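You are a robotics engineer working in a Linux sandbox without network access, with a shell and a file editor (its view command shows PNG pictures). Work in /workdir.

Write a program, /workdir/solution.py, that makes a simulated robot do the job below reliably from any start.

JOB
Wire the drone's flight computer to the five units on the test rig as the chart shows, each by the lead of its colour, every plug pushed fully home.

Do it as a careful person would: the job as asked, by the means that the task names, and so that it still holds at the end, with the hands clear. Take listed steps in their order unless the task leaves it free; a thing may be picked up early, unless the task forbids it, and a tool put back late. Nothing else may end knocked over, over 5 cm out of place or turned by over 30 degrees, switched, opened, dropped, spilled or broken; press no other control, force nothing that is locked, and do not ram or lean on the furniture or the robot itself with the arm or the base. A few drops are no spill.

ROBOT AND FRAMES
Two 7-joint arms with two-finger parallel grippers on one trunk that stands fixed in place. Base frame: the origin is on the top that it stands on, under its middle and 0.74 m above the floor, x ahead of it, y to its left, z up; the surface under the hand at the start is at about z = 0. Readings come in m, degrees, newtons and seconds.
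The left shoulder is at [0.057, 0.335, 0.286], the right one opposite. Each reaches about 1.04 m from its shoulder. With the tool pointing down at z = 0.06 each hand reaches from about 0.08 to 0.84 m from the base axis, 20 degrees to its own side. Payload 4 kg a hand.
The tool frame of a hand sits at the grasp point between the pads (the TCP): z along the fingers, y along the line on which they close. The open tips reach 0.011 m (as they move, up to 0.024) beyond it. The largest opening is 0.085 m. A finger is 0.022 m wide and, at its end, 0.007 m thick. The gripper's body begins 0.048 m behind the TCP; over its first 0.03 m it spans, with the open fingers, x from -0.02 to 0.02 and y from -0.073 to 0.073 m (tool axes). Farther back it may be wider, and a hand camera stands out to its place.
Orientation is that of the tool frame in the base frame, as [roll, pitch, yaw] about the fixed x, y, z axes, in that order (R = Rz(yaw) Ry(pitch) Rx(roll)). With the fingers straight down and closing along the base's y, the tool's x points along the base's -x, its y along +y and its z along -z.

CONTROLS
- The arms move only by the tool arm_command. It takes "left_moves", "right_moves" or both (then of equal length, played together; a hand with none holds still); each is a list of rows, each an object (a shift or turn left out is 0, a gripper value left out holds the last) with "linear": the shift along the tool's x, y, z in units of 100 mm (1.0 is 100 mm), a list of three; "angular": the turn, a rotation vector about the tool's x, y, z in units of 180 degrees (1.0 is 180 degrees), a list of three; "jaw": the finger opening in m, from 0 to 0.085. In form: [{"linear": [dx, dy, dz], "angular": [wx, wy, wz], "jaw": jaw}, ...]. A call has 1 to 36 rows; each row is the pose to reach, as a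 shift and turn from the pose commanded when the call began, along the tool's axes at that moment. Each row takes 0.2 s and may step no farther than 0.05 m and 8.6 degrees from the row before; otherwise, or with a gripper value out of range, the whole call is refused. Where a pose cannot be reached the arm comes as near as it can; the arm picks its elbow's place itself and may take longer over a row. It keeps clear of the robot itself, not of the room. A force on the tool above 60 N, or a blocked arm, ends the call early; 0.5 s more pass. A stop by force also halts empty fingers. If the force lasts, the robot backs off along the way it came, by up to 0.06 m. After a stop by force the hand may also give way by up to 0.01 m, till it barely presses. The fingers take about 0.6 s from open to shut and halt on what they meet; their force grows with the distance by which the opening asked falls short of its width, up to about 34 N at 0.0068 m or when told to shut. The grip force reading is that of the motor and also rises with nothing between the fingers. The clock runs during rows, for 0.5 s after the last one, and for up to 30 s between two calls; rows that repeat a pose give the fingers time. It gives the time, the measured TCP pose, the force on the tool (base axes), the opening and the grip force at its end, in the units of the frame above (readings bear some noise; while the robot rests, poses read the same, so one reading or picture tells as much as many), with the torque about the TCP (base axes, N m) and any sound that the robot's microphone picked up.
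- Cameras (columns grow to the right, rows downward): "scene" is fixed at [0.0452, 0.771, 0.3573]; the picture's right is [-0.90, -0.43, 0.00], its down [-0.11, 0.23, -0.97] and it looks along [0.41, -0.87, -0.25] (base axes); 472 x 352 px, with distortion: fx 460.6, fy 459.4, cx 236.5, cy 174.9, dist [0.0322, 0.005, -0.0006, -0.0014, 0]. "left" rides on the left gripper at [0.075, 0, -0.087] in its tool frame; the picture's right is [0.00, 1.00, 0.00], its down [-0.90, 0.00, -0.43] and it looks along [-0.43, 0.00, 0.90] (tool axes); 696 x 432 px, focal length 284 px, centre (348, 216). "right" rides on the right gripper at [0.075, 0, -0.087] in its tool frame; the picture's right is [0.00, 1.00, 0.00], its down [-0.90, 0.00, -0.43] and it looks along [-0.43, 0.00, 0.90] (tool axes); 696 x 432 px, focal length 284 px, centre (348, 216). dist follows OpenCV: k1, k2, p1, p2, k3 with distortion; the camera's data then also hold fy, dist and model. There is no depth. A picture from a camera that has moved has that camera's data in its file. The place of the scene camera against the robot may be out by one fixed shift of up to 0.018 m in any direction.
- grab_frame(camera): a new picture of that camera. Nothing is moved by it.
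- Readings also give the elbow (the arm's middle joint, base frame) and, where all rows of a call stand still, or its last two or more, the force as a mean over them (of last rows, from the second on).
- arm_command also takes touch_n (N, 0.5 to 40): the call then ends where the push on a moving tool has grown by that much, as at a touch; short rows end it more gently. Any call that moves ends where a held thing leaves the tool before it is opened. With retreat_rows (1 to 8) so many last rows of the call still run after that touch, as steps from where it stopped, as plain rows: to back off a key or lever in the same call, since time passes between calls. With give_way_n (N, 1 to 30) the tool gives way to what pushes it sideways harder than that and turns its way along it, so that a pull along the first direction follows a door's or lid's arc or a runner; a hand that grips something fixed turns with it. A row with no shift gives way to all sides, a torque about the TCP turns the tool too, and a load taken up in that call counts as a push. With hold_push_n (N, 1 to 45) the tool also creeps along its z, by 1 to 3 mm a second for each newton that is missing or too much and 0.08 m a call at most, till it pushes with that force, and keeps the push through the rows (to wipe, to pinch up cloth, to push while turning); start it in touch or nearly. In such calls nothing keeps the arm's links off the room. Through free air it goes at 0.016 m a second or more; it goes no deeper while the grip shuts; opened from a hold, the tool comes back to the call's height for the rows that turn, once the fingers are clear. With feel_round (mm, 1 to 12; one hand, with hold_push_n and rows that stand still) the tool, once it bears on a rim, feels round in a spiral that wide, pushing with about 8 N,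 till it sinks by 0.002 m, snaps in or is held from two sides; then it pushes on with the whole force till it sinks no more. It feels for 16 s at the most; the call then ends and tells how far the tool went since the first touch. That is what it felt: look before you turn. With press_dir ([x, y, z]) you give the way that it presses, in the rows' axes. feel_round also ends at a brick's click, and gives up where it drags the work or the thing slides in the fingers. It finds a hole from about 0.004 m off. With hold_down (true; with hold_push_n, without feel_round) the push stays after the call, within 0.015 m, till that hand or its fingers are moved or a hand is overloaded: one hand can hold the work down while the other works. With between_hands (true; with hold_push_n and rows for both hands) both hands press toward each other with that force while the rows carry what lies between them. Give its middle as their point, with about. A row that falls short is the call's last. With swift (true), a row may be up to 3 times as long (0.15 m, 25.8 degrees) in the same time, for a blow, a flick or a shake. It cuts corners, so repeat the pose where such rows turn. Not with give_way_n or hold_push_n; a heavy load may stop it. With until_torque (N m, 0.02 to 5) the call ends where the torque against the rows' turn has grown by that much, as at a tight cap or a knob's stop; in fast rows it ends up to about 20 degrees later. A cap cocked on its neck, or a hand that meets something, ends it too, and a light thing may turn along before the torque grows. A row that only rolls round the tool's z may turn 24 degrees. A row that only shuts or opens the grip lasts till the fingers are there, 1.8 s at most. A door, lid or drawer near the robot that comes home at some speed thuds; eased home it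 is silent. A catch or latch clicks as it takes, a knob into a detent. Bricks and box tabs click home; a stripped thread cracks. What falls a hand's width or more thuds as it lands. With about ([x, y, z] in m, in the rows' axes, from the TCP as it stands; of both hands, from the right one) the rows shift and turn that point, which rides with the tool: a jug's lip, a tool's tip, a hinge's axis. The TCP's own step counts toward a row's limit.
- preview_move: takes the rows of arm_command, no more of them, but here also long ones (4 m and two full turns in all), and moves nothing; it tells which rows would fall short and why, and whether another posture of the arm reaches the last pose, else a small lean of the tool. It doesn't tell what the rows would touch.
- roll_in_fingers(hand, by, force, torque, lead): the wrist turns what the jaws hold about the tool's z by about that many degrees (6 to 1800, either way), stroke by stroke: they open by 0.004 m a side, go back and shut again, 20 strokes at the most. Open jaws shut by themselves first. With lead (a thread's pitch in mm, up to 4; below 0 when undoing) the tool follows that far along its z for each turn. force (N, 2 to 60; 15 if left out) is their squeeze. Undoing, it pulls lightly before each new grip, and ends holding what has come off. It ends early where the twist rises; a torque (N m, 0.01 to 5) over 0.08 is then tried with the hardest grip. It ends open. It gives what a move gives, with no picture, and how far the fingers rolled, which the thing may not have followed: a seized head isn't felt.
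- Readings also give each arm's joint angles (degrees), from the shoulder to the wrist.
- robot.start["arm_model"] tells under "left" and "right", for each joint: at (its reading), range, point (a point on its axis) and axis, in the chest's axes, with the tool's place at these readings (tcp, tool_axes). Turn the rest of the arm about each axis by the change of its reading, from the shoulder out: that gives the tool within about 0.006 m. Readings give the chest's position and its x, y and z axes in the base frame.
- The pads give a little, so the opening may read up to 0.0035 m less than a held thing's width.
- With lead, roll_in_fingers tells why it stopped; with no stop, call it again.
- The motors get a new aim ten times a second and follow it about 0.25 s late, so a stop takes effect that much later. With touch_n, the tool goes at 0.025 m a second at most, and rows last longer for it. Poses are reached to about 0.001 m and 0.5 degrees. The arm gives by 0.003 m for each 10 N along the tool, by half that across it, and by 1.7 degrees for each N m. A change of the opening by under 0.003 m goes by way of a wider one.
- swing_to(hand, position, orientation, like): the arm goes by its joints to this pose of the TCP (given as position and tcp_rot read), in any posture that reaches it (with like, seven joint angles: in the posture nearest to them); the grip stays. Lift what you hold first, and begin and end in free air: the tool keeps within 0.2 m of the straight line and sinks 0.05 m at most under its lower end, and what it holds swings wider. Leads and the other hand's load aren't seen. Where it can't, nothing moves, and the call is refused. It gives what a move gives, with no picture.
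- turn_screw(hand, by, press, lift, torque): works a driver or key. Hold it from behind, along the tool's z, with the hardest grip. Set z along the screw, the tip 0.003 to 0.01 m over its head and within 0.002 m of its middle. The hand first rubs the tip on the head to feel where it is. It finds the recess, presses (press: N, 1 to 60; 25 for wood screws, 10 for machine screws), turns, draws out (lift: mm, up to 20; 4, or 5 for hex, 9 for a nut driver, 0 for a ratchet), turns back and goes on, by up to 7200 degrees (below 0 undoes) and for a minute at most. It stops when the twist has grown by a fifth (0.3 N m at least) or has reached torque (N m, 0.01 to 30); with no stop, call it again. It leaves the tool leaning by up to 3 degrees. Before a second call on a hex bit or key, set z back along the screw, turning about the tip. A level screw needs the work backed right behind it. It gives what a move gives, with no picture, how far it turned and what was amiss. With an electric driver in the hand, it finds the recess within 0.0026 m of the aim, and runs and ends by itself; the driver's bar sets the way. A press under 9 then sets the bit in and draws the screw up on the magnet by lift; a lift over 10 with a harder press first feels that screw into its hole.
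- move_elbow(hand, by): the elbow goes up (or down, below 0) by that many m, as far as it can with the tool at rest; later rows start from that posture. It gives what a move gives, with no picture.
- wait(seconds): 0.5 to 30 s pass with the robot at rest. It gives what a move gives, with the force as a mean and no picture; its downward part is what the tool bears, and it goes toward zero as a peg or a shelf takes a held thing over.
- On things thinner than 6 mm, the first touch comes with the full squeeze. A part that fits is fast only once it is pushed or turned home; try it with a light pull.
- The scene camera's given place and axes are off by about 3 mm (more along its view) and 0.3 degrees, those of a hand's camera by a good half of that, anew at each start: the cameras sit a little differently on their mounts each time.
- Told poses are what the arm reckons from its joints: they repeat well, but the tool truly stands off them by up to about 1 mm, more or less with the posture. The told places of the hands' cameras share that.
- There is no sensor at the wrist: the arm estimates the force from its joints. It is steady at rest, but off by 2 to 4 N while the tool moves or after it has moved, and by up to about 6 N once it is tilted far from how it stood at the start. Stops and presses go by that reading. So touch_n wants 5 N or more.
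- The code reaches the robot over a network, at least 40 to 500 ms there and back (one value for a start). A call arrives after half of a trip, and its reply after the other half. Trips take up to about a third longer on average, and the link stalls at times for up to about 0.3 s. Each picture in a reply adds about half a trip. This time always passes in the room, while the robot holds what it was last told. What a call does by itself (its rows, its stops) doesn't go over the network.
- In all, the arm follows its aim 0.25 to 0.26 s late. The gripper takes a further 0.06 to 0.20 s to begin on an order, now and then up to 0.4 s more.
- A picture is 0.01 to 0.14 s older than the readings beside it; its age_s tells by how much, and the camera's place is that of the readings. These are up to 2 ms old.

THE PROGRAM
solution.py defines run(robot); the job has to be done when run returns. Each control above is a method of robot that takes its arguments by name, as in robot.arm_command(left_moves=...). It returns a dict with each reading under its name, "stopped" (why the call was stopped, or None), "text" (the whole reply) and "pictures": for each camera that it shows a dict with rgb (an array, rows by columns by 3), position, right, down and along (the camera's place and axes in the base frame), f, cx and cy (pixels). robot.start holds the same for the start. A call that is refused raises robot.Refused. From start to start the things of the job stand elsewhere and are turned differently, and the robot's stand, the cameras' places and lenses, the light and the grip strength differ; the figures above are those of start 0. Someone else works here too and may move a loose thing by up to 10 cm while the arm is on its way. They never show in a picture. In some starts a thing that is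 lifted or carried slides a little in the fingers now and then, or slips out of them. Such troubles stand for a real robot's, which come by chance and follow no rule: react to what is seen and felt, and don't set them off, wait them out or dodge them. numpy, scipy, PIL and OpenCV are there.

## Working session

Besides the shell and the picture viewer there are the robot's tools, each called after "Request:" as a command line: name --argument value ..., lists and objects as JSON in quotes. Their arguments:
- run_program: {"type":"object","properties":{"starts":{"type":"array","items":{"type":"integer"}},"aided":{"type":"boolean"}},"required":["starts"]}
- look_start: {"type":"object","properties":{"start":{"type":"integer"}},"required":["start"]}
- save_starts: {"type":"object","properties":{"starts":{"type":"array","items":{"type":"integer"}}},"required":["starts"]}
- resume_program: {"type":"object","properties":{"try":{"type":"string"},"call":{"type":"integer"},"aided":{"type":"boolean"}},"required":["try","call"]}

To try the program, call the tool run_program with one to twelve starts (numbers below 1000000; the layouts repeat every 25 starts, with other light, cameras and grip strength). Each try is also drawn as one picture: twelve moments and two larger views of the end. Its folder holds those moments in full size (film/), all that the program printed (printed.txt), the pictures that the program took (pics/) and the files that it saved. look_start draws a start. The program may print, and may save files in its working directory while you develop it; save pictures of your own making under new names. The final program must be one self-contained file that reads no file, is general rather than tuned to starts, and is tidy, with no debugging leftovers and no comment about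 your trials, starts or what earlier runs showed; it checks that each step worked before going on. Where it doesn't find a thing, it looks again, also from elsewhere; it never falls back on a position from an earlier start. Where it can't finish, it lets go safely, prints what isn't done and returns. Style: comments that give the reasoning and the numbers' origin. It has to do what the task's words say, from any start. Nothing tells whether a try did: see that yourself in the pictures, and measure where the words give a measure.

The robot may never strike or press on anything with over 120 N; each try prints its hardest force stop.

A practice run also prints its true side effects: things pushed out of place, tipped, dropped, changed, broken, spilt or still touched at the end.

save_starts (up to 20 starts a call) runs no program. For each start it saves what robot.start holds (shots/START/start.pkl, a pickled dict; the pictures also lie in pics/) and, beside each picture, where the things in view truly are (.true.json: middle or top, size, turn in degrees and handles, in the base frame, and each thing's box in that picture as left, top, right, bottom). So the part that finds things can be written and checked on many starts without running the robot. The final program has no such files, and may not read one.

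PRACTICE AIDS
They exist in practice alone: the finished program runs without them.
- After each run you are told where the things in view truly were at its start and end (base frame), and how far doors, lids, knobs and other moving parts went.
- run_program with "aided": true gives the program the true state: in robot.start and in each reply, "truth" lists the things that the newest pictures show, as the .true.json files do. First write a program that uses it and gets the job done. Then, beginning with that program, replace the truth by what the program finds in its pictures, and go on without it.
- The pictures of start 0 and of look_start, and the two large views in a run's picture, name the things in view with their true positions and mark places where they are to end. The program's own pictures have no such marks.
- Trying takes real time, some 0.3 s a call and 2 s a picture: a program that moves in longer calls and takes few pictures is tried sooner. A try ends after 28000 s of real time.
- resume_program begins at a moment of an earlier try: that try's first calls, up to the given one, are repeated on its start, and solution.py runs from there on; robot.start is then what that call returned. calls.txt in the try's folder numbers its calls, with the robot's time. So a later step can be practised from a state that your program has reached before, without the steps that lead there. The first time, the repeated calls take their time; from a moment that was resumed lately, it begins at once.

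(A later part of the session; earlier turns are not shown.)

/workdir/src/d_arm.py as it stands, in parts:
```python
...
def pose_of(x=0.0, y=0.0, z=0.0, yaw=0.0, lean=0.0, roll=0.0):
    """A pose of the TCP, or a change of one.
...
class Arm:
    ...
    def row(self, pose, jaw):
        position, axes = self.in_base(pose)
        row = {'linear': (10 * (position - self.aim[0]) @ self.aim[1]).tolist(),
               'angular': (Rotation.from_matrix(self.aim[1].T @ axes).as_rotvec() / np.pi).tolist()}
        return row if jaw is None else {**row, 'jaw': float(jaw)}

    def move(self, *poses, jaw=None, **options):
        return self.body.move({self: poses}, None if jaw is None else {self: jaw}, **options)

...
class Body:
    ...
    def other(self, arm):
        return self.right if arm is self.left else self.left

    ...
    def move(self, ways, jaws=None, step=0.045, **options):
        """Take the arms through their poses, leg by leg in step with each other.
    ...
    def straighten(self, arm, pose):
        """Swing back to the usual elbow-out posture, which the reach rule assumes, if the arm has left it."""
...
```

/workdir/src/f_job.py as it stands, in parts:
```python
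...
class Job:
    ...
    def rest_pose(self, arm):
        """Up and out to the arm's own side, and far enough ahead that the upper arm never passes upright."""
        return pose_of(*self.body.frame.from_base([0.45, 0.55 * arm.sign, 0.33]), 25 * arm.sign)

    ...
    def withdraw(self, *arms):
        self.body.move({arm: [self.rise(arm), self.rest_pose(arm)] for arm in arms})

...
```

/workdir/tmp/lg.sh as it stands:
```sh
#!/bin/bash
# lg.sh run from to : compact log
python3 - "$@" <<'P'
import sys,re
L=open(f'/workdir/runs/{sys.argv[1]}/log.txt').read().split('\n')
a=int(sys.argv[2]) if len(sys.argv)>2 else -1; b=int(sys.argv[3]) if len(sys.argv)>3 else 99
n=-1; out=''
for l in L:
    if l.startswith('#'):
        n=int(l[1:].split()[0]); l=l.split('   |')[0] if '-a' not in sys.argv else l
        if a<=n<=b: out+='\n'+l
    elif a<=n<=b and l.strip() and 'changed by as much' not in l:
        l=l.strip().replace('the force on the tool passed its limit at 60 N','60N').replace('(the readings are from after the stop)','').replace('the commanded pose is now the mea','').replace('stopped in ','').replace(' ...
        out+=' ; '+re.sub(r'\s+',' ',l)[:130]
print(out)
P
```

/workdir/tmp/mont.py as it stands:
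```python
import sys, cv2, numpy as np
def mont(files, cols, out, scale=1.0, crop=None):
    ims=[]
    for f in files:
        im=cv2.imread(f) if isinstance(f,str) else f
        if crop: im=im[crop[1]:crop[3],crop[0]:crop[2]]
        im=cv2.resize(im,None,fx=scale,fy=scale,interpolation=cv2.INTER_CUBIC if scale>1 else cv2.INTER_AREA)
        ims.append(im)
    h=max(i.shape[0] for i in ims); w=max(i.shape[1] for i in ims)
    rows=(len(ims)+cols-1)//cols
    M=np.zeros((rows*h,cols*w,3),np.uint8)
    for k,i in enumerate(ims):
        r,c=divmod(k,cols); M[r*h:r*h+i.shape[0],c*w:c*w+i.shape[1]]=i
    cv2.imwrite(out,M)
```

Request:
run_program --starts '[101,103,104,105,107,108]' --aided true

```text
start 101: the program ran to its end; ended at 658 s after 355 calls; force stops 0; side effects: none; picture: runs/015_start101/film.png
truly, at the start (base frame, m): blue lead middle [0.198, 0.097, 0.003]; blue plug middle [0.314, 0.122, 0.005], turned -92.0 degrees; blue plug middle [0.312, 0.066, 0.005], turned -92.0 degrees; white lead middle [0.2, -0.387, 0.003]; white plug middle [0.291, -0.312, 0.005], turned -64.0 degrees; white plug middle [0.316, -0.362, 0.005], turned -64.0 degrees; green lead middle [0.297, 0.285, 0.002]; green plug middle [0.413, 0.296, 0.005], turned -99.0 degrees; green plug middle [0.405, 0.24, 0.005], turned -99.0 degrees; yellow lead middle [0.305, -0.024, 0.003]; yellow plug middle [0.418, -0.064, 0.007], turned -123.0 degrees; yellow plug middle [0.388, -0.111, 0.007], turned -123.0 degrees; red lead middle [0.231, -0.248, 0.003]; red plug middle [0.338, -0.196, 0.006], turned -78.0 degrees; red plug middle [0.349, -0.251, 0.006], turned -78.0 degrees; wiring chart middle [0.656, -0.092, 0.133], turned -89.0 degrees
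truly, at the end (base frame, m): blue lead middle [0.335, 0.12, 0.019]; blue plug middle [0.434, 0.23, 0.037], turned -90.0 degrees; blue plug middle [0.434, 0.008, 0.035], turned -90.0 degrees; white lead middle [0.324, 0.038, 0.02]; white plug middle [0.434, 0.1, 0.037], turned -90.0 degrees; white plug middle [0.434, -0.026, 0.036], turned -90.0 degrees; green lead middle [0.328, -0.143, 0.019]; green plug middle [0.434, -0.06, 0.036], turned -90.0 degrees; green plug middle [0.434, -0.225, 0.036], turned -90.0 degrees; yellow lead middle [0.336, -0.207, 0.019]; yellow plug middle [0.437, -0.094, 0.036], turned -90.0 degrees; yellow plug middle [0.437, -0.32, 0.037], turned -90.0 degrees; red lead middle [0.353, -0.271, 0.02]; red plug middle [0.434, -0.128, 0.037], turned -90.0 degrees; red plug middle [0.434, -0.415, 0.037], turned -90.0 degrees; wiring chart middle [0.656, -0.092, 0.133], turned -89.0 degrees
truly, parts that move: stapler arm turns from 0 (shut) to 9 (open) degrees: -0 at the start, -0 to -0 on the way, -0 at the end
cycles 15 t 656.5

start 103: the program ran to its end; ended at 461 s after 339 calls; force stops 0; side effects: none; picture: runs/015_start103/film.png
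truly, at the start (base frame, m): blue lead middle [0.255, 0.088, 0.003]; blue plug middle [0.371, 0.111, 0.005], turned -93.0 degrees; blue plug middle [0.368, 0.055, 0.005], turned -93.0 degrees; white lead middle [0.228, -0.307, 0.003]; white plug middle [0.343, -0.28, 0.005], turned -90.0 degrees; white plug middle [0.343, -0.336, 0.005], turned -90.0 degrees; green lead middle [0.256, 0.287, 0.002]; green plug middle [0.366, 0.324, 0.005], turned -85.0 degrees; green plug middle [0.371, 0.268, 0.005], turned -85.0 degrees; yellow lead middle [0.262, -0.081, 0.004]; yellow plug middle [0.344, 0.008, 0.007], turned -57.0 degrees; yellow plug middle [0.375, -0.04, 0.007], turned -55.0 degrees; red lead middle [0.303, -0.132, 0.003]; red plug middle [0.412, -0.177, 0.006], turned -127.0 degrees; red plug middle [0.379, -0.222, 0.006], turned -127.0 degrees; wiring chart middle [0.653, -0.024, 0.133], turned -90.0 degrees
truly, at the end (base frame, m): blue lead middle [0.334, 0.171, 0.02]; blue plug middle [0.434, 0.28, 0.037], turned -90.0 degrees; blue plug middle [0.434, 0.059, 0.036], turned -92.0 degrees; white lead middle [0.324, 0.089, 0.02]; white plug middle [0.434, 0.15, 0.036], turned -90.0 degrees; white plug middle [0.434, 0.024, 0.036], turned -90.0 degrees; green lead middle [0.328, -0.093, 0.019]; green plug middle [0.434, -0.011, 0.036], turned -88.0 degrees; green plug middle [0.434, -0.175, 0.036], turned -90.0 degrees; yellow lead middle [0.336, -0.158, 0.019]; yellow plug middle [0.437, -0.045, 0.036], turned -88.0 degrees; yellow plug middle [0.437, -0.27, 0.037], turned -90.0 degrees; red lead middle [0.353, -0.221, 0.02]; red plug middle [0.434, -0.078, 0.037], turned -90.0 degrees; red plug middle [0.434, -0.365, 0.037], turned -90.0 degrees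; wiring chart middle [0.653, -0.024, 0.133], turned -90.0 degrees
truly, parts that move: stapler arm turns from 0 (shut) to 9 (open) degrees: -0 at the start, -0 to -0 on the way, -0 at the end
cycles 14 t 461.2

start 104: the program ran to its end; ended at 486 s after 331 calls; force stops 0; side effects: none; picture: runs/015_start104/film.png
truly, at the start (base frame, m): blue lead middle [0.292, 0.114, 0.003]; blue plug middle [0.404, 0.15, 0.005], turned -86.0 degrees; blue plug middle [0.408, 0.094, 0.005], turned -86.0 degrees; white lead middle [0.297, -0.236, 0.003]; white plug middle [0.412, -0.211, 0.005], turned -91.0 degrees; white plug middle [0.41, -0.267, 0.005], turned -91.0 degrees; green lead middle [0.217, 0.268, 0.002]; green plug middle [0.333, 0.286, 0.005], turned -95.0 degrees; green plug middle [0.327, 0.23, 0.005], turned -95.0 degrees; yellow lead middle [0.248, -0.032, 0.003]; yellow plug middle [0.367, -0.02, 0.007], turned -98.0 degrees; yellow plug middle [0.359, -0.075, 0.007], turned -98.0 degrees; red lead middle [0.23, -0.211, 0.004]; red plug middle [0.342, -0.176, 0.006], turned -87.0 degrees; red plug middle [0.346, -0.232, 0.006], turned -87.0 degrees; wiring chart middle [0.655, -0.081, 0.133], turned -91.0 degrees
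truly, at the end (base frame, m): blue lead middle [0.335, 0.12, 0.019]; blue plug middle [0.434, 0.23, 0.037], turned -90.0 degrees; blue plug middle [0.434, 0.008, 0.036], turned -90.0 degrees; white lead middle [0.383, -0.032, 0.034]; white plug middle [0.434, 0.1, 0.036], turned -90.0 degrees; white plug middle [0.434, -0.027, 0.036], turned -89.0 degrees; green lead middle [0.328, -0.142, 0.023]; green plug middle [0.434, -0.06, 0.036], turned -89.0 degrees; green plug middle [0.434, -0.225, 0.037], turned -90.0 degrees; yellow lead middle [0.374, -0.18, 0.029]; yellow plug middle [0.437, -0.32, 0.036], turned -90.0 degrees; yellow plug middle [0.437, -0.094, 0.036], turned -90.0 degrees; red lead middle [0.383, -0.243, 0.035]; red plug middle [0.434, -0.128, 0.035], turned -90.0 degrees; red plug middle [0.434, -0.413, 0.036], turned -94.0 degrees; wiring chart middle [0.655, -0.081, 0.133], turned -91.0 degrees
truly, parts that move: stapler arm turns from 0 (shut) to 9 (open) degrees: -0 at the start, -0 to -0 on the way, -0 at the end
cycles 14 t 485.9

start 105: the program ran to its end; ended at 474 s after 340 calls; force stops 0; side effects: none; picture: runs/015_start105/film.png
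truly, at the start (base frame, m): blue lead middle [0.197, 0.146, 0.003]; blue plug middle [0.296, 0.21, 0.005], turned -71.0 degrees; blue plug middle [0.314, 0.157, 0.005], turned -71.0 degrees; white lead middle [0.234, -0.168, 0.003]; white plug middle [0.348, -0.196, 0.005], turned -117.0 degrees; white plug middle [0.322, -0.246, 0.005], turned -117.0 degrees; green lead middle [0.305, 0.372, 0.002]; green plug middle [0.414, 0.411, 0.005], turned -84.0 degrees; green plug middle [0.42, 0.355, 0.005], turned -84.0 degrees; yellow lead middle [0.304, 0.08, 0.003]; yellow plug middle [0.405, 0.144, 0.007], turned -71.0 degrees; yellow plug middle [0.423, 0.091, 0.007], turned -71.0 degrees; red lead middle [0.193, 0.016, 0.003]; red plug middle [0.303, -0.026, 0.006], turned -125.0 degrees; red plug middle [0.271, -0.072, 0.006], turned -125.0 degrees; wiring chart middle [0.664, 0.03, 0.133], turned -90.0 degrees
truly, at the end (base frame, m): blue lead middle [0.335, 0.22, 0.02]; blue plug middle [0.434, 0.33, 0.037], turned -90.0 degrees; blue plug middle [0.434, 0.108, 0.036], turned -91.0 degrees; white lead middle [0.324, 0.138, 0.019]; white plug middle [0.434, 0.2, 0.037], turned -90.0 degrees; white plug middle [0.434, 0.074, 0.035], turned -90.0 degrees; green lead middle [0.328, -0.043, 0.019]; green plug middle [0.434, 0.04, 0.036], turned -89.0 degrees; green plug middle [0.434, -0.125, 0.036], turned -90.0 degrees; yellow lead middle [0.336, -0.107, 0.019]; yellow plug middle [0.437, 0.006, 0.036], turned -90.0 degrees; yellow plug middle [0.437, -0.22, 0.036], turned -90.0 degrees; red lead middle [0.352, -0.171, 0.02]; red plug middle [0.434, -0.028, 0.037], turned -90.0 degrees; red plug middle [0.434, -0.315, 0.036], turned -90.0 degrees; wiring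 chart middle [0.664, 0.03, 0.133], turned -90.0 degrees
truly, parts that move: stapler arm turns from 0 (shut) to 9 (open) degrees: -0 at the start, -0 to -0 on the way, -0 at the end
cycles 14 t 473.7

start 107: the program ran to its end; ended at 554 s after 367 calls; force stops 0; side effects: none; picture: runs/015_start107/film.png
truly, at the start (base frame, m): blue lead middle [0.264, 0.119, 0.003]; blue plug middle [0.381, 0.12, 0.005], turned -103.0 degrees; blue plug middle [0.369, 0.065, 0.005], turned -103.0 degrees; white lead middle [0.247, -0.291, 0.003]; white plug middle [0.356, -0.245, 0.005], turned -81.0 degrees; white plug middle [0.364, -0.301, 0.005], turned -81.0 degrees; green lead middle [0.321, 0.273, 0.002]; green plug middle [0.393, 0.364, 0.005], turned -53.0 degrees; green plug middle [0.427, 0.32, 0.005], turned -53.0 degrees; yellow lead middle [0.274, -0.127, 0.003]; yellow plug middle [0.357, -0.043, 0.007], turned -63.0 degrees; yellow plug middle [0.39, -0.089, 0.007], turned -57.0 degrees; red lead middle [0.194, -0.187, 0.004]; red plug middle [0.294, -0.132, 0.006], turned -76.0 degrees; red plug middle [0.31, -0.169, 0.006], turned -65.0 degrees; wiring chart middle [0.655, -0.057, 0.133], turned -90.0 degrees
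truly, at the end (base frame, m): blue lead middle [0.334, 0.17, 0.018]; blue plug middle [0.434, 0.28, 0.037], turned -90.0 degrees; blue plug middle [0.434, 0.058, 0.035], turned -90.0 degrees; white lead middle [0.323, 0.088, 0.018]; white plug middle [0.434, 0.15, 0.036], turned -90.0 degrees; white plug middle [0.434, 0.024, 0.035], turned -90.0 degrees; green lead middle [0.328, -0.094, 0.019]; green plug middle [0.434, -0.011, 0.036], turned -88.0 degrees; green plug middle [0.434, -0.175, 0.036], turned -90.0 degrees; yellow lead middle [0.337, -0.157, 0.019]; yellow plug middle [0.437, -0.044, 0.037], turned -90.0 degrees; yellow plug middle [0.437, -0.27, 0.036], turned -90.0 degrees; red lead middle [0.353, -0.221, 0.02]; red plug middle [0.434, -0.078, 0.036], turned -90.0 degrees; red plug middle [0.434, -0.365, 0.037], turned -90.0 degrees; wiring chart middle [0.655, -0.057, 0.133], turned -90.0 degrees
truly, parts that move: stapler arm turns from 0 (shut) to 9 (open) degrees: -0 at the start, -0 to -0 on the way, -0 at the end
cycles 16 t 553.7

start 108: the program ran to its end; ended at 913 s after 566 calls; force stops 0; side effects: none; picture: runs/015_start108/film.png
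truly, at the start (base frame, m): blue lead middle [0.286, 0.053, 0.003]; blue plug middle [0.378, 0.126, 0.005], turned -65.0 degrees; blue plug middle [0.402, 0.075, 0.005], turned -65.0 degrees; white plug middle [0.26, -0.228, 0.005], turned -99.0 degrees; white plug middle [0.251, -0.284, 0.005], turned -99.0 degrees; green lead middle [0.224, 0.274, 0.002]; green plug middle [0.34, 0.265, 0.005], turned -109.0 degrees; green plug middle [0.322, 0.212, 0.005], turned -109.0 degrees; yellow lead middle [0.265, -0.112, 0.003]; yellow plug middle [0.343, -0.022, 0.007], turned -54.0 degrees; yellow plug middle [0.376, -0.067, 0.007], turned -54.0 degrees; red lead middle [0.235, -0.221, 0.004]; red plug middle [0.329, -0.153, 0.006], turned -67.0 degrees; red plug middle [0.351, -0.205, 0.006], turned -67.0 degrees; wiring chart middle [0.657, 0.04, 0.133], turned -88.0 degrees
truly, at the end (base frame, m): blue lead middle [0.336, 0.17, 0.018]; blue plug middle [0.433, 0.28, 0.037], turned -89.0 degrees; blue plug middle [0.434, 0.058, 0.037], turned -90.0 degrees; white lead middle [0.29, -0.298, 0.005]; white plug middle [0.252, -0.386, 0.007], turned -159.0 degrees; white plug middle [0.282, -0.407, 0.005], turned -178.0 degrees; green lead middle [0.259, 0.341, 0.002]; green plug middle [0.37, 0.387, 0.005], turned -76.0 degrees; green plug middle [0.371, 0.324, 0.005], turned -87.0 degrees; yellow lead middle [0.344, -0.174, 0.022]; yellow plug middle [0.431, -0.042, 0.017], turned -140.0 degrees; yellow plug middle [0.436, -0.27, 0.037], turned -90.0 degrees; red lead middle [0.352, -0.223, 0.016]; red plug middle [0.434, -0.079, 0.035], turned -88.0 degrees; red plug middle [0.434, -0.364, 0.036], turned -92.0 degrees; wiring chart middle [0.657, 0.04,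 0.133], turned -88.0 degrees
truly, parts that move: stapler arm turns from 0 (shut) to 9 (open) degrees: -0 at the start, -0 to -0 on the way, -0 at the end
Not done: the red lead is not plugged into DC IN.
Not done: the yellow lead is not plugged into LAN.
Not done: the yellow lead is not plugged into LIDAR.
Not done: the blue lead is not plugged into USB 1.
Not done: the blue lead is not plugged into CAMERA.
Not done: the white lead is not plugged into USB 2.
Not done: the white lead is not plugged into RADIO.
Not done: the green lead is not plugged into USB-C.
Not done: the green lead is not plugged into PILOT.
cycles 31 t 912.5
```

```bash
cd /workdir; tmp/lg.sh 015_start108 -1 12 | sed 's/ ; J [^;]*//g' | cut -c1-900
```

```text
 ; rig [ 0.452 -0.0108 0. ] -3.553e-14
#0 t=7 c5 y(-110,-10,34|92) -> y(-95,181,20|100) r[0 0 0.005] h0.2 ; close [y(-108,-12,35|98)] ; grip 0.0151; shutT[4.5 0.1 1.2]t90y0 ; laidT[4.5 0.2 1.1]t90y0
#1 t=28 c19 y(-76,-42,-34|94) -> y(-95,-22,-20|100) r[0 0 0.005] h0.095 ; close [y(-72,-40,-35|96)] ; grip 0.0151; shutT[ 5.7 -0.3 1.6]t90y-1 ; laidT[ 5.2 -0.3 0.8]t90y-1
#2 t=47 c33 w(-202,-274,-10|85) -> w(-125,-463,-20|100) r[0 -12 0.005] h0.095 ; close [w(-198,-274,-10|92)] ; crowded 22 ; grip 0.0173; shutT[ 2.2 0. -6.2]t90y-1 ; laidT[ 2.7 -0.1 -5.8]t90y0
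#3 t=67 c47 w(-187,-216,38|79) -> w(-110,-400,0|100) r[0 -12 0.005] h0.2 ; close [w(-184,-216,35|98)] ; crowded 31 ; grip 0.0173; shutT[ 2.5 -0.1 -5.5]t90y1 ; laidT[ 3.4 -0.2 -5.6]t90y1
#4 t=87 c61 r(-121,-149,42|93) -> DC IN r[0 0 0.005] h0.095 ; close [r(-119,-149,41|97)] ; grip 0.0119; shutT[2.3 0.3 0.1]t90y0 ; socket 0.4 -0.6 -0.5 1.05; pushT[2. 0.3 0.3]t90y0 ; ! c74 the right: [0.007, -0.0001, 0.0008] ; push 0 10.9 True
#5 t=112 c79 r(-44,-217,15|96) -> POWER r[0 0 0.005] h0.2 ; close [r(-42,-217,16|95)] ; grip 0.0119; shutT[ 1.6 -0.3 0.3]t90y0 ; socket 0.2 -0.6 -0.7 0.97; pushT[1.9 0.5 1. ]t90y0 ; ! c92 the right: [0.0065, -0.0002, 0.0008] ; push 0 10.3 True ; looking again [] [y(-99,-24,-20|93) y(-97,179,36|91) b(-76,137,24|99) b(-52,85,25|99) w(-152,-398,-93E|65) w(-98,-391,-64|54) g(-1
#6 t=142 c100 y(-99,-24,-20|93) -> LIDAR r[0 0 0.005] h0.2 + y(-97,178,33|96) -> LAN l[0 0 0.005] h0.2 ; close [y(-93,-22,-21|98)] ; grip 0.0149; shutT[4.1 0. 0.9]t90y0 ; close [y(-95,179,37|97)] ; grip 0.0151; shutT[ 5.9 -1.2 1.4]t90y-1 ; socket 0.8 -0.2 -0.7 0.7; pushT[3.9 0. 0.4]t90y0 ; ! c120 the right: [0.0069, 0.0004, 0.0009] ; push 0 13.8 True ; socket 1.2 -3.4 0.9 1.06; pushT[6.4 0.1 1.6]t91y0 ; ! c130 the left: [0.0069, 0.0002, 0.0012] ; push 0 11.7 True
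#7 t=192 c135 b(-52,86,24|99) -> USB 1 l[0 0 0.005] h0.095 ; close [b(-51,87,25|99)] ; grip 0.0173; shutT[ 5.9 -1. -0.4]t90y0 ; socket 0.8 -3.6 1.1 1; pushT[ 5.8 -1.2 0.2]t90y0 ; ! c148 the left: [0.0073, 0.0002, 0.0009] ; push 0 6.6 True
#8 t=214 c153 g(-113,276,-18|91) -> g(-80,398,20|100) l[0 0 0.005] h0.095 ; close [g(-111,275,-19|98)] ; grip 0.014; shutT[ 3.4 0.6 -1. ]t90y0 ; laidT[ 4. 0. -1.5]t90y0
#9 t=232 c167 g(-129,223,-31|89) -> g(-80,335,0|100) l[0 0 0.005] h0.095 ; close [g(-127,223,-32|99)] ; grip 0.014; shutT[ 4.2 0.6 -0.3]t90y0 ; laidT[4. 0. 0.]t90y0
#10 t=250 c181 b(-76,137,23|99) -> CAMERA l[0 0 0.005] h0.095 ; close [b(-74,138,26|97)] ; grip 0.0173; shutT[ 5.7 -1. -0.9]t90y0 ; socket 0.8 -3.6 1.1 1.07; pushT[ 5.7 0.2 -0.3]t90y1 ; ! c194 the left: [0.0073, -0.0002, 0.0011] ; push 0 7.4 True
#11 t=274 c199 w(-95,-398,-73|91) -> w(-170,-295,0|100) r[0 -12 0.005] h0.095 ; close [w(-94,-395,-75|100)] ; grip 0.0167; shutT[ 3.5 -0.6 -0.5]t82y0 ; laidT[ 3.7 -0.2 -0.7]t82y-1
#12 t=295 c213 w(-180,-368,-70E|81) -> w(-230,-316,0|100) l[0 12 0.005] h0.095 ; close [w(-178,-368,-71|91)] ; grip 0.0173; shutT[ 3.7 1.4 -1.1]t89y1 ; ! c220 left hand out of reach, approached as far as the arm can: row 13 (row 13: the arm would meet the robot's body; short by 0.0 ; ! c221 left hand out of reach, approached as far as the arm can: row 1 (row 1: the arm would meet the robot's body; short by 0.021 ; ! c222 left hand out of reach, approached as far as the arm can: row 1 (row 1: the arm would meet the robot's body; short by 0.004 ; laidT[ 3.5 0.1 -1.1]t89y0 ; ! c225 left hand out of reach, approached as far as the arm can: row 1 (row 1: the arm would meet the other arm; short by 0.034 m  ; looking again [DC IN LAN LIDAR USB 1 CAMERA] [w(-182,-377,-63|54) w(-277,-753,-109E|38)]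 ; ! c228 left hand out of reach, approached as far as the arm can: row 1 (row 1: the arm would meet
```

View /workdir/runs/015_start108/film.png

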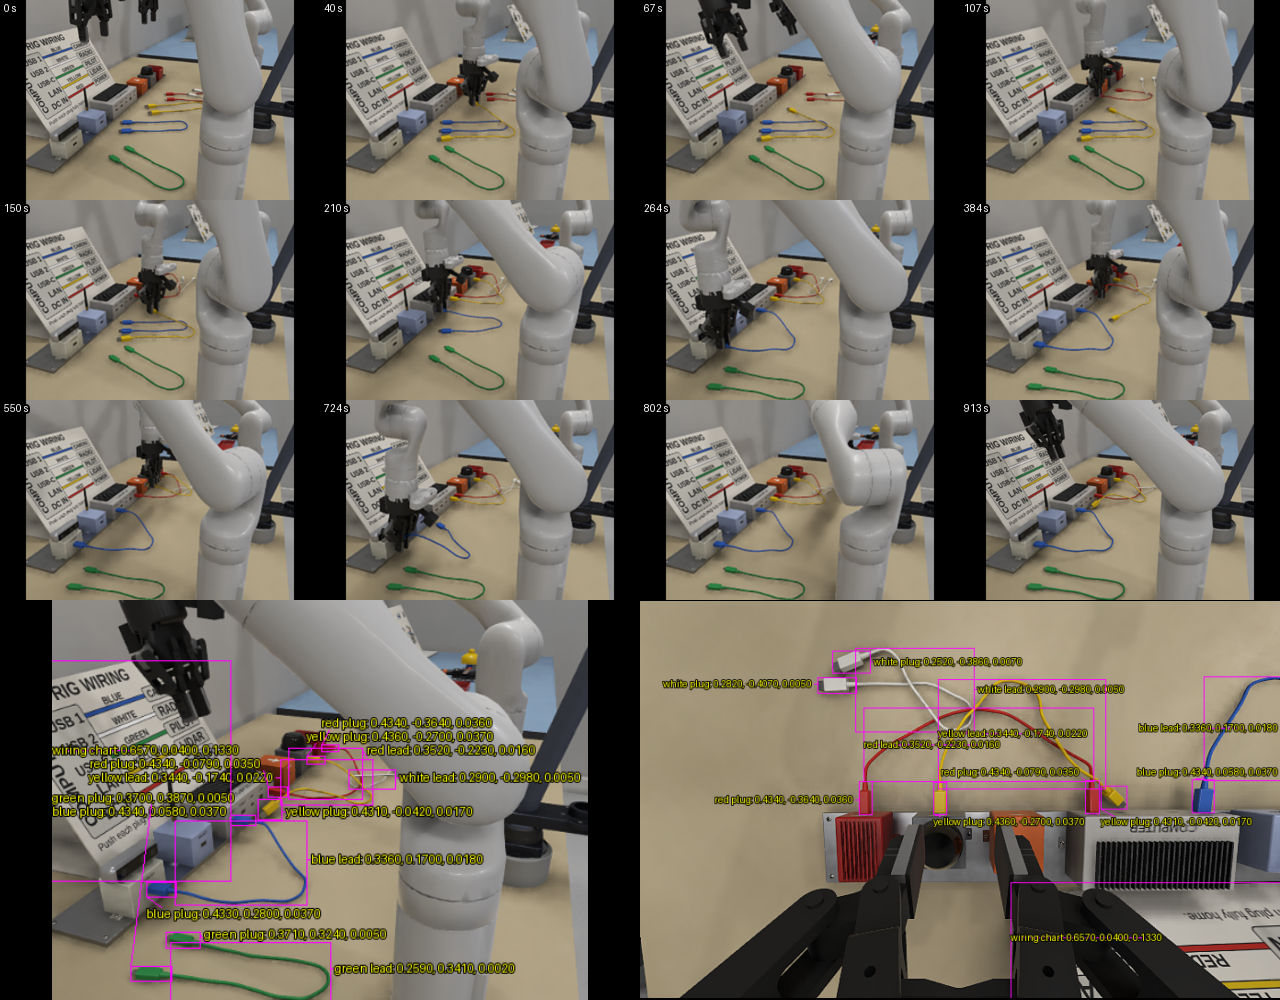

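```bash
cd /workdir/tmp; cat sv.py | head -40; python3 sv.py 015_start108 "[0,2,3,4,5,6,11,12]"
```

```text
"""sv.py run first last : survey montage"""
import sys,pickle; sys.path.insert(0,'..')
from solution import *
from mont import *
def topview(d,k=0.002,y0=0.5,y1=-0.56,x0=0.03,x1=-0.29):
    F=Frame(); F.origin,F.axes=d['frame']
    ys=np.arange(y0,y1,-k); pts=grid(np.arange(x0,x1,-k),ys,[0.005])[:,:,0]
    a=[]
    for c in d['pics'][:2]:
        c=dict(c); c['rgb']=cv2.GaussianBlur(c['rgb'],(0,0),max(0.3,k/0.003)); a.append(np.exp(Picture(c,F).log_colour(pts))-4)
    im=np.where((ys>-0.03)[None,:,None],a[0],a[-1]).clip(0,255).astype(np.uint8)[:,:,::-1].copy()
    px=lambda xy:(int((y0-xy[1])/k),int((x0-xy[0])/k))
    m=d['move']
    if m:
        cv2.circle(im,px(m[0][1]),int(0.024/k),(255,0,255),1); cv2.drawMarker(im,px(socket_xy(m[1]) if m[1] else m[2][1]),(255,0,255),cv2.MARKER_CROSS,8)
    return im
if __name__=='__main__':
    D=[d for d in pickle.load(open(f'../runs/{sys.argv[1]}/rec.pkl','rb')) if d['tag']=='plan']
    idx=eval(sys.argv[2]); kw=eval('dict('+(sys.argv[3] if len(sys.argv)>3 else '')+')'); ims=[]
    for i in idx:
        if i<len(D): im=topview(D[i],**kw); cv2.putText(im,str(i%len(D)),(3,im.shape[0]-4),0,0.5,(255,255,255)); ims.append(im)
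    mont(ims,max(1,1620//ims[0].shape[1]),'m1.png')
```

View /workdir/tmp/m1.png

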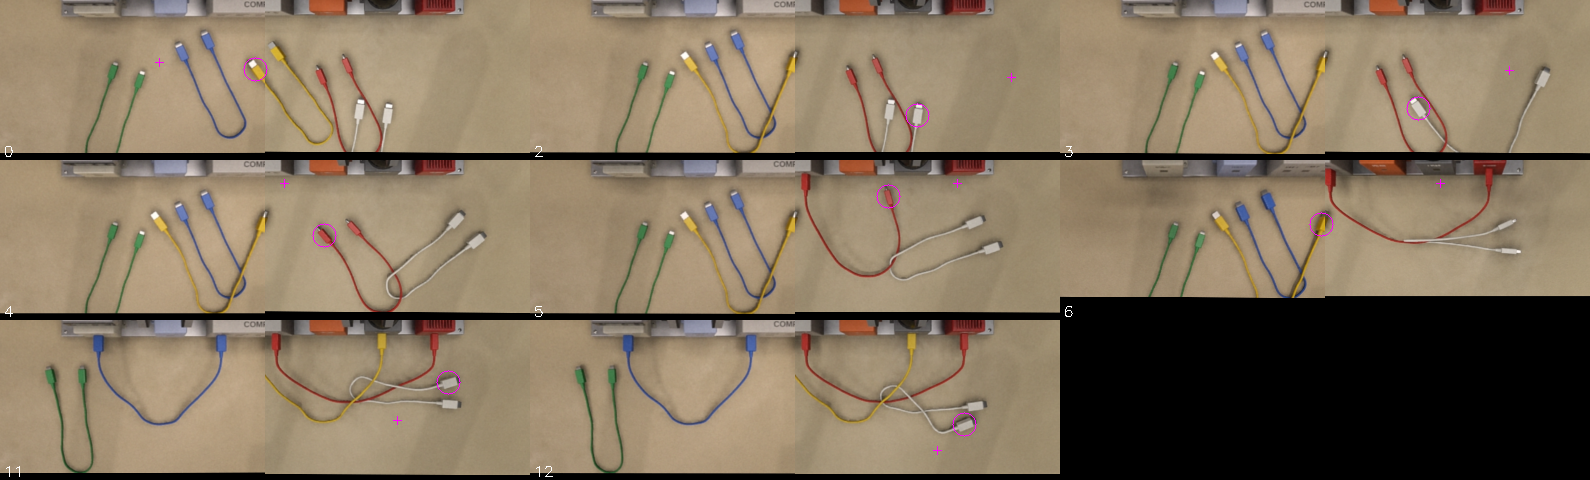

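```bash
cd /workdir; grep -n 'c22[0-9]\|c23[0-9]' runs/015_start108/log.txt | cut -c1-230 | head -12; cat src/a_head.py src/b_see.py src/c_rig.py src/d_arm.py src/e_plan.py src/f_job.py > solution.py; cat >> solution.py <<'E'

def note(*a): pass
def mark(*a): pass
def run(robot):
    job=Job(robot); body=job.body
    for a in body.arms: body.straighten(a,job.rest_pose(a))
    first=True
    for arm,ys in((body.left,(0.15,0.0,-0.1,-0.2,-0.26,-0.33)),(body.right,(0.0,0.2,0.33))):
        job.withdraw(body.other(arm))
        for y in ys:
            out=[]
            arm.move(pose_of(0.34,y,0.17,-20*arm.sign*(y*arm.sign<-0.15)))
            for yaw,lean in((0,0),(0,12),(0,-24),(40,0),(-40,0),(-75,0)):
                yaw*=arm.sign
                res=[]
                for z in(0.03,0.12):
                    xs=np.arange(0.30,0.05,-0.015)
                    rows=[arm.row(pose_of(x,y,z,yaw,lean),None) for x in xs]
                    t=robot.preview_move(**{arm.side+'_moves':rows})['text']
                    bad=[(int(n),w) for n,w in re.findall(r'row (\d+): ([^;\n]*)',t)]
                    if first and bad: print(t[:400]); first=False
                    res.append(f"{xs[bad[0][0]-1]*1e3:.0f}{'B' if 'body' in bad[0][1] else 'A' if 'other arm' in bad[0][1] else 'j'}" if bad else '-')
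                out.append(f"{yaw},{lean}:"+'/'.join(res))
            print(arm.side[0],y,' '.join(out))
        arm.move(pose_of(0.4,0.2*arm.sign,0.25)); job.withdraw(arm)
E
```

```text
111:    ! c220 left hand out of reach, approached as far as the arm can: row 13 (row 13: the arm would meet the robot's body; short by 0.009 m and 9.0 degrees)
112:    ! c221 left hand out of reach, approached as far as the arm can: row 1 (row 1: the arm would meet the robot's body; short by 0.021 m and 6.0 degrees)
113:    ! c222 left hand out of reach, approached as far as the arm can: row 1 (row 1: the arm would meet the robot's body; short by 0.004 m and 1.0 degrees)
115:    ! c225 left hand out of reach, approached as far as the arm can: row 1 (row 1: the arm would meet the other arm; short by 0.034 m and 0.0 degrees)
117:    ! c228 left hand out of reach, approached as far as the arm can: row 1 (row 1: the arm would meet the other arm; short by 0.035 m and 0.0 degrees)
119:    ! c231 left hand out of reach, approached as far as the arm can: row 1 (row 1: the arm would meet the other arm; short by 0.036 m and 0.0 degrees)
121:    ! c234 left hand out of reach, approached as far as the arm can: row 1 (row 1: the arm would meet the other arm; short by 0.036 m and 0.0 degrees)
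123:    ! c237 left hand out of reach, approached as far as the arm can: row 1 (row 1: the arm would meet the other arm; short by 0.036 m and 0.0 degrees)
```

Request:
resume_program --try "015_start108" --call 2

```text
start 108: the program ran to its end; ended at 52 s after 124 calls; force stops 0; side effects: none; picture: runs/016_start108/film.png
truly, at the start (base frame, m): blue lead middle [0.286, 0.053, 0.003]; blue plug middle [0.378, 0.126, 0.005], turned -65.0 degrees; blue plug middle [0.402, 0.075, 0.005], turned -65.0 degrees; white plug middle [0.26, -0.228, 0.005], turned -99.0 degrees; white plug middle [0.251, -0.284, 0.005], turned -99.0 degrees; green lead middle [0.224, 0.274, 0.002]; green plug middle [0.34, 0.265, 0.005], turned -109.0 degrees; green plug middle [0.322, 0.212, 0.005], turned -109.0 degrees; yellow lead middle [0.265, -0.112, 0.003]; yellow plug middle [0.343, -0.022, 0.007], turned -54.0 degrees; yellow plug middle [0.376, -0.067, 0.007], turned -54.0 degrees; red lead middle [0.235, -0.221, 0.004]; red plug middle [0.329, -0.153, 0.006], turned -67.0 degrees; red plug middle [0.351, -0.205, 0.006], turned -67.0 degrees; wiring chart middle [0.657, 0.04, 0.133], turned -88.0 degrees
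truly, at the end (base frame, m): blue lead middle [0.286, 0.053, 0.003]; blue plug middle [0.378, 0.126, 0.005], turned -65.0 degrees; blue plug middle [0.402, 0.075, 0.005], turned -65.0 degrees; white plug middle [0.26, -0.228, 0.005], turned -99.0 degrees; white plug middle [0.251, -0.284, 0.005], turned -99.0 degrees; green lead middle [0.224, 0.274, 0.002]; green plug middle [0.34, 0.265, 0.005], turned -109.0 degrees; green plug middle [0.322, 0.212, 0.005], turned -109.0 degrees; yellow lead middle [0.265, -0.112, 0.003]; yellow plug middle [0.343, -0.022, 0.007], turned -54.0 degrees; yellow plug middle [0.376, -0.067, 0.007], turned -54.0 degrees; red lead middle [0.235, -0.221, 0.004]; red plug middle [0.329, -0.153, 0.006], turned -67.0 degrees; red plug middle [0.351, -0.205, 0.006], turned -67.0 degrees; stapler arm middle [0.641, 0.58, 0.041], turned to -0.0 degrees (shut 0.0, open 9.0); stapler middle [0.64, 0.58, 0.016], turned -20.0 degrees
truly, parts that move: stapler arm turns from 0 (shut) to 9 (open) degrees: -0 at the start, -0 to -0 on the way, -0 at the end
left hand would fall short: row 8, 9, 10, 11, 12, 13, 14, 15, 16, 17 (row 8: joint 4 at its end (1 is at the shoulder); short by 0.005 m and 0.0 degrees; no clear posture reaches the last pose from here; it does with the tool turned by [11.0, 11.0, 0.0] degrees about the base axes)
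l 0.15 0,0:195j/75j 0,12:255j/165j 0,-24:75j/- 40,0:195j/75j -40,0:195j/75j -75,0:195j/75j
l 0.0 0,0:105B/75B 0,12:120B/105B 0,-24:-/- 40,0:75B/- -40,0:75B/- -75,0:105B/75B
l -0.1 0,0:-/- 0,12:-/- 0,-24:-/- 40,0:-/- -40,0:-/- -75,0:-/-
l -0.2 0,0:-/- 0,12:-/- 0,-24:-/- 40,0:90A/105A -40,0:-/- -75,0:-/-
l -0.26 0,0:165B/180A 0,12:195A/210A 0,-24:120B/120A 40,0:195B/195A -40,0:165B/165B -75,0:165B/165B
l -0.33 0,0:210B/210A 0,12:225A/225B 0,-24:300j/300j 40,0:195B/195A -40,0:180B/195A -75,0:180B/180B
r 0.0 0,0:90B/75B 0,12:120B/105B 0,-24:-/- -40,0:75B/- 40,0:75B/- 75,0:105B/60B
r 0.2 0,0:-/- 0,12:-/- 0,-24:-/- -40,0:90A/105A 40,0:-/- 75,0:-/-
r 0.33 0,0:210B/210A 0,12:225A/225B 0,-24:300j/300j -40,0:195B/195A 40,0:180B/195A 75,0:180B/180B
```

```bash
cd /workdir; for s in 101 103 104 105 107; do echo == $s; grep -h 'swung\|out of reach\|looking again\|one hand\|lost\|False\|covered\|landed\|pop\|thud\|left the\|draw\|END\|Interr' runs/015_start$s/log.txt | cut -c1-170; grep -h press runs/015_start$s/log.txt | awk '{printf "%s ", $(NF-3)" "$(NF-2)}'; echo; done; grep -h ' J ' runs/015_start10[1-7]/log.txt | awk '$3<15' | head
```

```text
== 101
    swung left [-70.5 40.7 -82.8 77.5 40.4 94.9 149.1]
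    swung right [-70.6 40.8 -83 77.6 40.5 94.9 149.2]
END b0.434/88 b0.434/93 w0.434/88 w0.434/90 g0.434/89 g0.434/90 y0.437/90 y0.437/88 r0.434/89 r0.434/88
0.7 [-9. 0.1 [-11. 0.6 [-10. [ 0. 0.4 [-0. -0.5 [-1. 1.5 [-12. 0.3 [-0. 0.2 [-0. 1.5 [-10. 
== 103
END b0.434/88 b0.434/90 w0.434/89 w0.434/89 g0.434/90 g0.434/89 y0.437/89 y0.437/89 r0.434/88 r0.434/88
0.3 [-13. -0.4 [-12. -0.4 [-1. 0 [-2. 0.3 [-1. [ 0. 0.2 [-0. -0.3 [-12. 1 [-12. 0.5 [-12. 
== 104
    swung left [-70.5 40.8 -83 77.6 40.7 94.9 149]
    swung right [-70.9 40.7 -83.1 77.8 40.5 94.6 149.1]
    push 0 8.1 False
END b0.434/88 b0.434/91 w0.434/90 w0.434/90 g0.434/89 g0.434/88 y0.437/90 y0.437/90 r0.434/92 r0.434/91
0.3 [-13. 1.1 [-12. 1.8 [-1. 0.8 [-2. 0.5 [-1. 0.5 [-13. [ 0. 0.3 [-0. 0.2 [-1. 1.3 [-12. 
== 105
    swung right [-70.5 40.9 -83.1 77.6 40.7 94.9 148.9]
END b0.434/89 b0.434/90 w0.434/88 w0.434/92 g0.434/90 g0.434/90 y0.437/89 y0.437/90 r0.434/88 r0.434/89
-0.1 [-1. 0.3 [-1. -0.3 [-1. 0 [-1. 0.1 [-1. -0.1 [-1. 0.5 [-1. 0.3 [-0. 0.6 [-12. 1 [-10. 
== 107
END b0.434/88 b0.434/93 w0.434/89 w0.434/93 g0.434/90 g0.434/90 y0.437/89 y0.437/89 r0.434/89 r0.434/88
0 [-11. -0.5 [-1. [ 1. -0.2 [-0. 0.3 [-12. 0.1 [-0. -0.1 [-2. 0.6 [-1. 0.4 [-1. 0.5 [-1. 
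```

```bash
cd /workdir; tmp/lg.sh 015_start104 | sed 's/ ; J [^;]*//g' | grep -B0 False | cut -c1-900; for s in 101 104 107; do tmp/lg.sh 015_start$s | cut -d';' -f1 | cut -c1-130 | sed 's/ 0.005\]/]/g'; done; cd tmp;  python3 sv.py 015_start104 "range(0,15)" "k=0.0025"
```

```text
#11 t=256 c185 w(-110,-391,-53E|85) -> USB 2 r[0 0 0.005] h0.2 + w(-55,-194,14|98) -> RADIO l[0 0 0.005] h0.2 ; close [w(-112,-390,-53|100)] ; grip 0.0168; shutT[ 3.3 -0.1 -0.3]t90y0 ; close [w(-57,-187,32|83)] ; grip 0.0168; shutT[ 3.1 -0.1 7.8]t72y0 ; socket 3.4 -1.2 -1.3 0.75; pushT[ 2.9 -0.1 7.7]t72y0 ; ! c205 the left: [0.0027, 0.0005, 0.0015] ; push 0 8.1 False; pushT[ 1.4 -0.2 7.4]t83y0 ; ! c210 the left: [0.0064, 0.0004, -0.0001] ; push 12 12.3 True ; socket 3.2 -0.6 -2.7 0.47; pushT[ 3.4 -0.7 0.2]t90y0 ; ! c220 the right: [0.0072, 0.0001, 0.0009] ; push 0 11.8 True
 
#0 t=21 c7 y(-35,-1,-31|96) -> y(-80,41,0|100) r[10 0] h0.095 
#1 t=46 c21 y(-69,-47,-15|92) -> y(-80,-8,0|100) r[0 0] h0.095 
#2 t=71 c35 r(-113,-136,14|97) -> DC IN r[0 0] h0.095 
#3 t=105 c53 w(-136,-303,23|85) -> w(-95,-463,-20|100) r[0 -12] h0.095 
#4 t=131 c67 w(-158,-253,40|84) -> w(-80,-400,0|100) r[-10 -12] h0.095 
#5 t=156 c81 r(-93,-191,-36|97) -> POWER r[0 0] h0.095 
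#6 t=188 c99 y(-78,-10,3|90) -> LIDAR r[0 0] h0.2 + y(-78,41,1|92) -> LAN l[0 0] h0.2 
#7 t=254 c136 b(-140,128,-3|97) -> USB 1 l[0 0] h0.095 
#8 t=289 c154 g(-37,358,-5|91) -> g(-80,398,0|100) l[0 0] h0.095 
#9 t=310 c168 g(-45,303,-6|94) -> g(-80,335,0|100) l[0 0] h0.095 
#10 t=332 c182 b(-127,192,47|97) -> CAMERA l[0 0] h0.095 
#11 t=361 c200 w(-76,-403,-3E|75) -> w(-185,-253,20|100) r[0 -12] h0.095 
#12 t=386 c214 w(-95,-465,-21E|71) -> USB 2 r[0 0] h0.2 + w(-186,-256,45|83) -> RADIO l[0 0] h0.2 
#13 t=453 c249 g(-77,401,10|88) -> USB-C l[0 0] h0.2 + g(-81,336,3|91) -> PILOT r[0 0] h0.2 
#14 t=522 c286 none 
#15 t=648 c351 none 
 
#0 t=22 c7 r(-106,-117,6|94) -> DC IN r[0 0] h0.095 
#1 t=47 c25 w(-37,-207,-1|87) -> w(-80,-463,-40|100) r[0 0] h0.095 
#2 t=67 c39 r(-86,-208,-44|92) -> POWER r[0 0] h0.095 
#3 t=91 c57 y(-94,-15,-11|89) -> LAN r[0 0] h0.095 
#4 t=115 c75 w(-37,-150,38|97) -> w(-50,-414,-40|100) r[-10 0] h0.095 
#5 t=136 c89 y(-83,41,4|88) -> LIDAR r[0 0] h0.095 
#6 t=163 c107 b(-42,155,4|99) -> USB 1 l[0 0] h0.095 
#7 t=184 c125 g(-117,348,-2|90) -> g(-95,398,0|100) l[0 0] h0.095 
#8 t=199 c139 g(-120,291,-14|89) -> g(-80,335,0|100) l[0 0] h0.095 
#9 t=215 c153 b(-45,210,19|98) -> CAMERA l[0 0] h0.095 
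#10 t=235 c171 w(-50,-421,-60|89) -> w(-50,-190,20|100) r[0 12] h0.095 
#11 t=256 c185 w(-110,-391,-53E|85) -> USB 2 r[0 0] h0.2 + w(-55,-194,14|98) -> RADIO l[0 0] h0.2 
#12 t=321 c225 g(-95,396,5|88) -> USB-C l[0 0] h0.2 + g(-80,333,2|91) -> PILOT r[0 0] h0.2 
#13 t=380 c262 none 
#14 t=479 c327 none 
 
#0 t=7 c5 y(-95,-33,25|93) -> y(-110,34,-20|100) r[0 0] h0.2 
#1 t=29 c19 y(-56,-96,-13|93) -> y(-80,-22,0|100) r[0 0] h0.2 
#2 t=51 c33 r(-168,-71,23|91) -> DC IN r[0 0] h0.095 
#3 t=78 c51 w(-85,-291,9|86) -> w(-80,-463,-20|100) r[0 0] h0.095 
#4 t=99 c65 w(-92,-238,34|78) -> w(-80,-400,0|100) r[0 0] h0.095 
#5 t=118 c79 r(-137,-173,-22|95) -> POWER r[0 0] h0.095 
#6 t=145 c97 y(-61,-2,46|96) -> LIDAR r[0 0] h0.2 + y(-87,31,48|87) -> LAN l[0 0] h0.2 
#7 t=201 c132 b(-80,72,-13|97) -> USB 1 l[0 0] h0.095 
#8 t=226 c150 g(-53,376,36|95) -> g(-50,412,0|100) l[0 0] h0.095 
#9 t=244 c164 g(-18,334,14|96) -> g(-65,356,0|100) l[-10 0 0.009] h0.095 
#10 t=263 c178 b(-64,127,-7|97) -> CAMERA l[0 0] h0.095 
#11 t=287 c196 w(-76,-402,-6E|75) -> w(-155,-295,20|100) r[0 -12] h0.095 
#12 t=307 c210 w(-82,-463,-14E|71) -> USB 2 r[0 0] h0.2 + w(-152,-294,35|85) -> RADIO l[0 0] h0.2 
#13 t=364 c247 g(-67,357,4|93) -> g(-155,314,0|100) l[0 -12] h0.095 
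#14 t=383 c261 g(-80,407,-1|90) -> USB-C l[0 0] h0.2 + g(-153,311,-19|94) -> PILOT r[0 0] h0.2 
#15 t=440 c298 none 
#16 t=546 c363 none 
```

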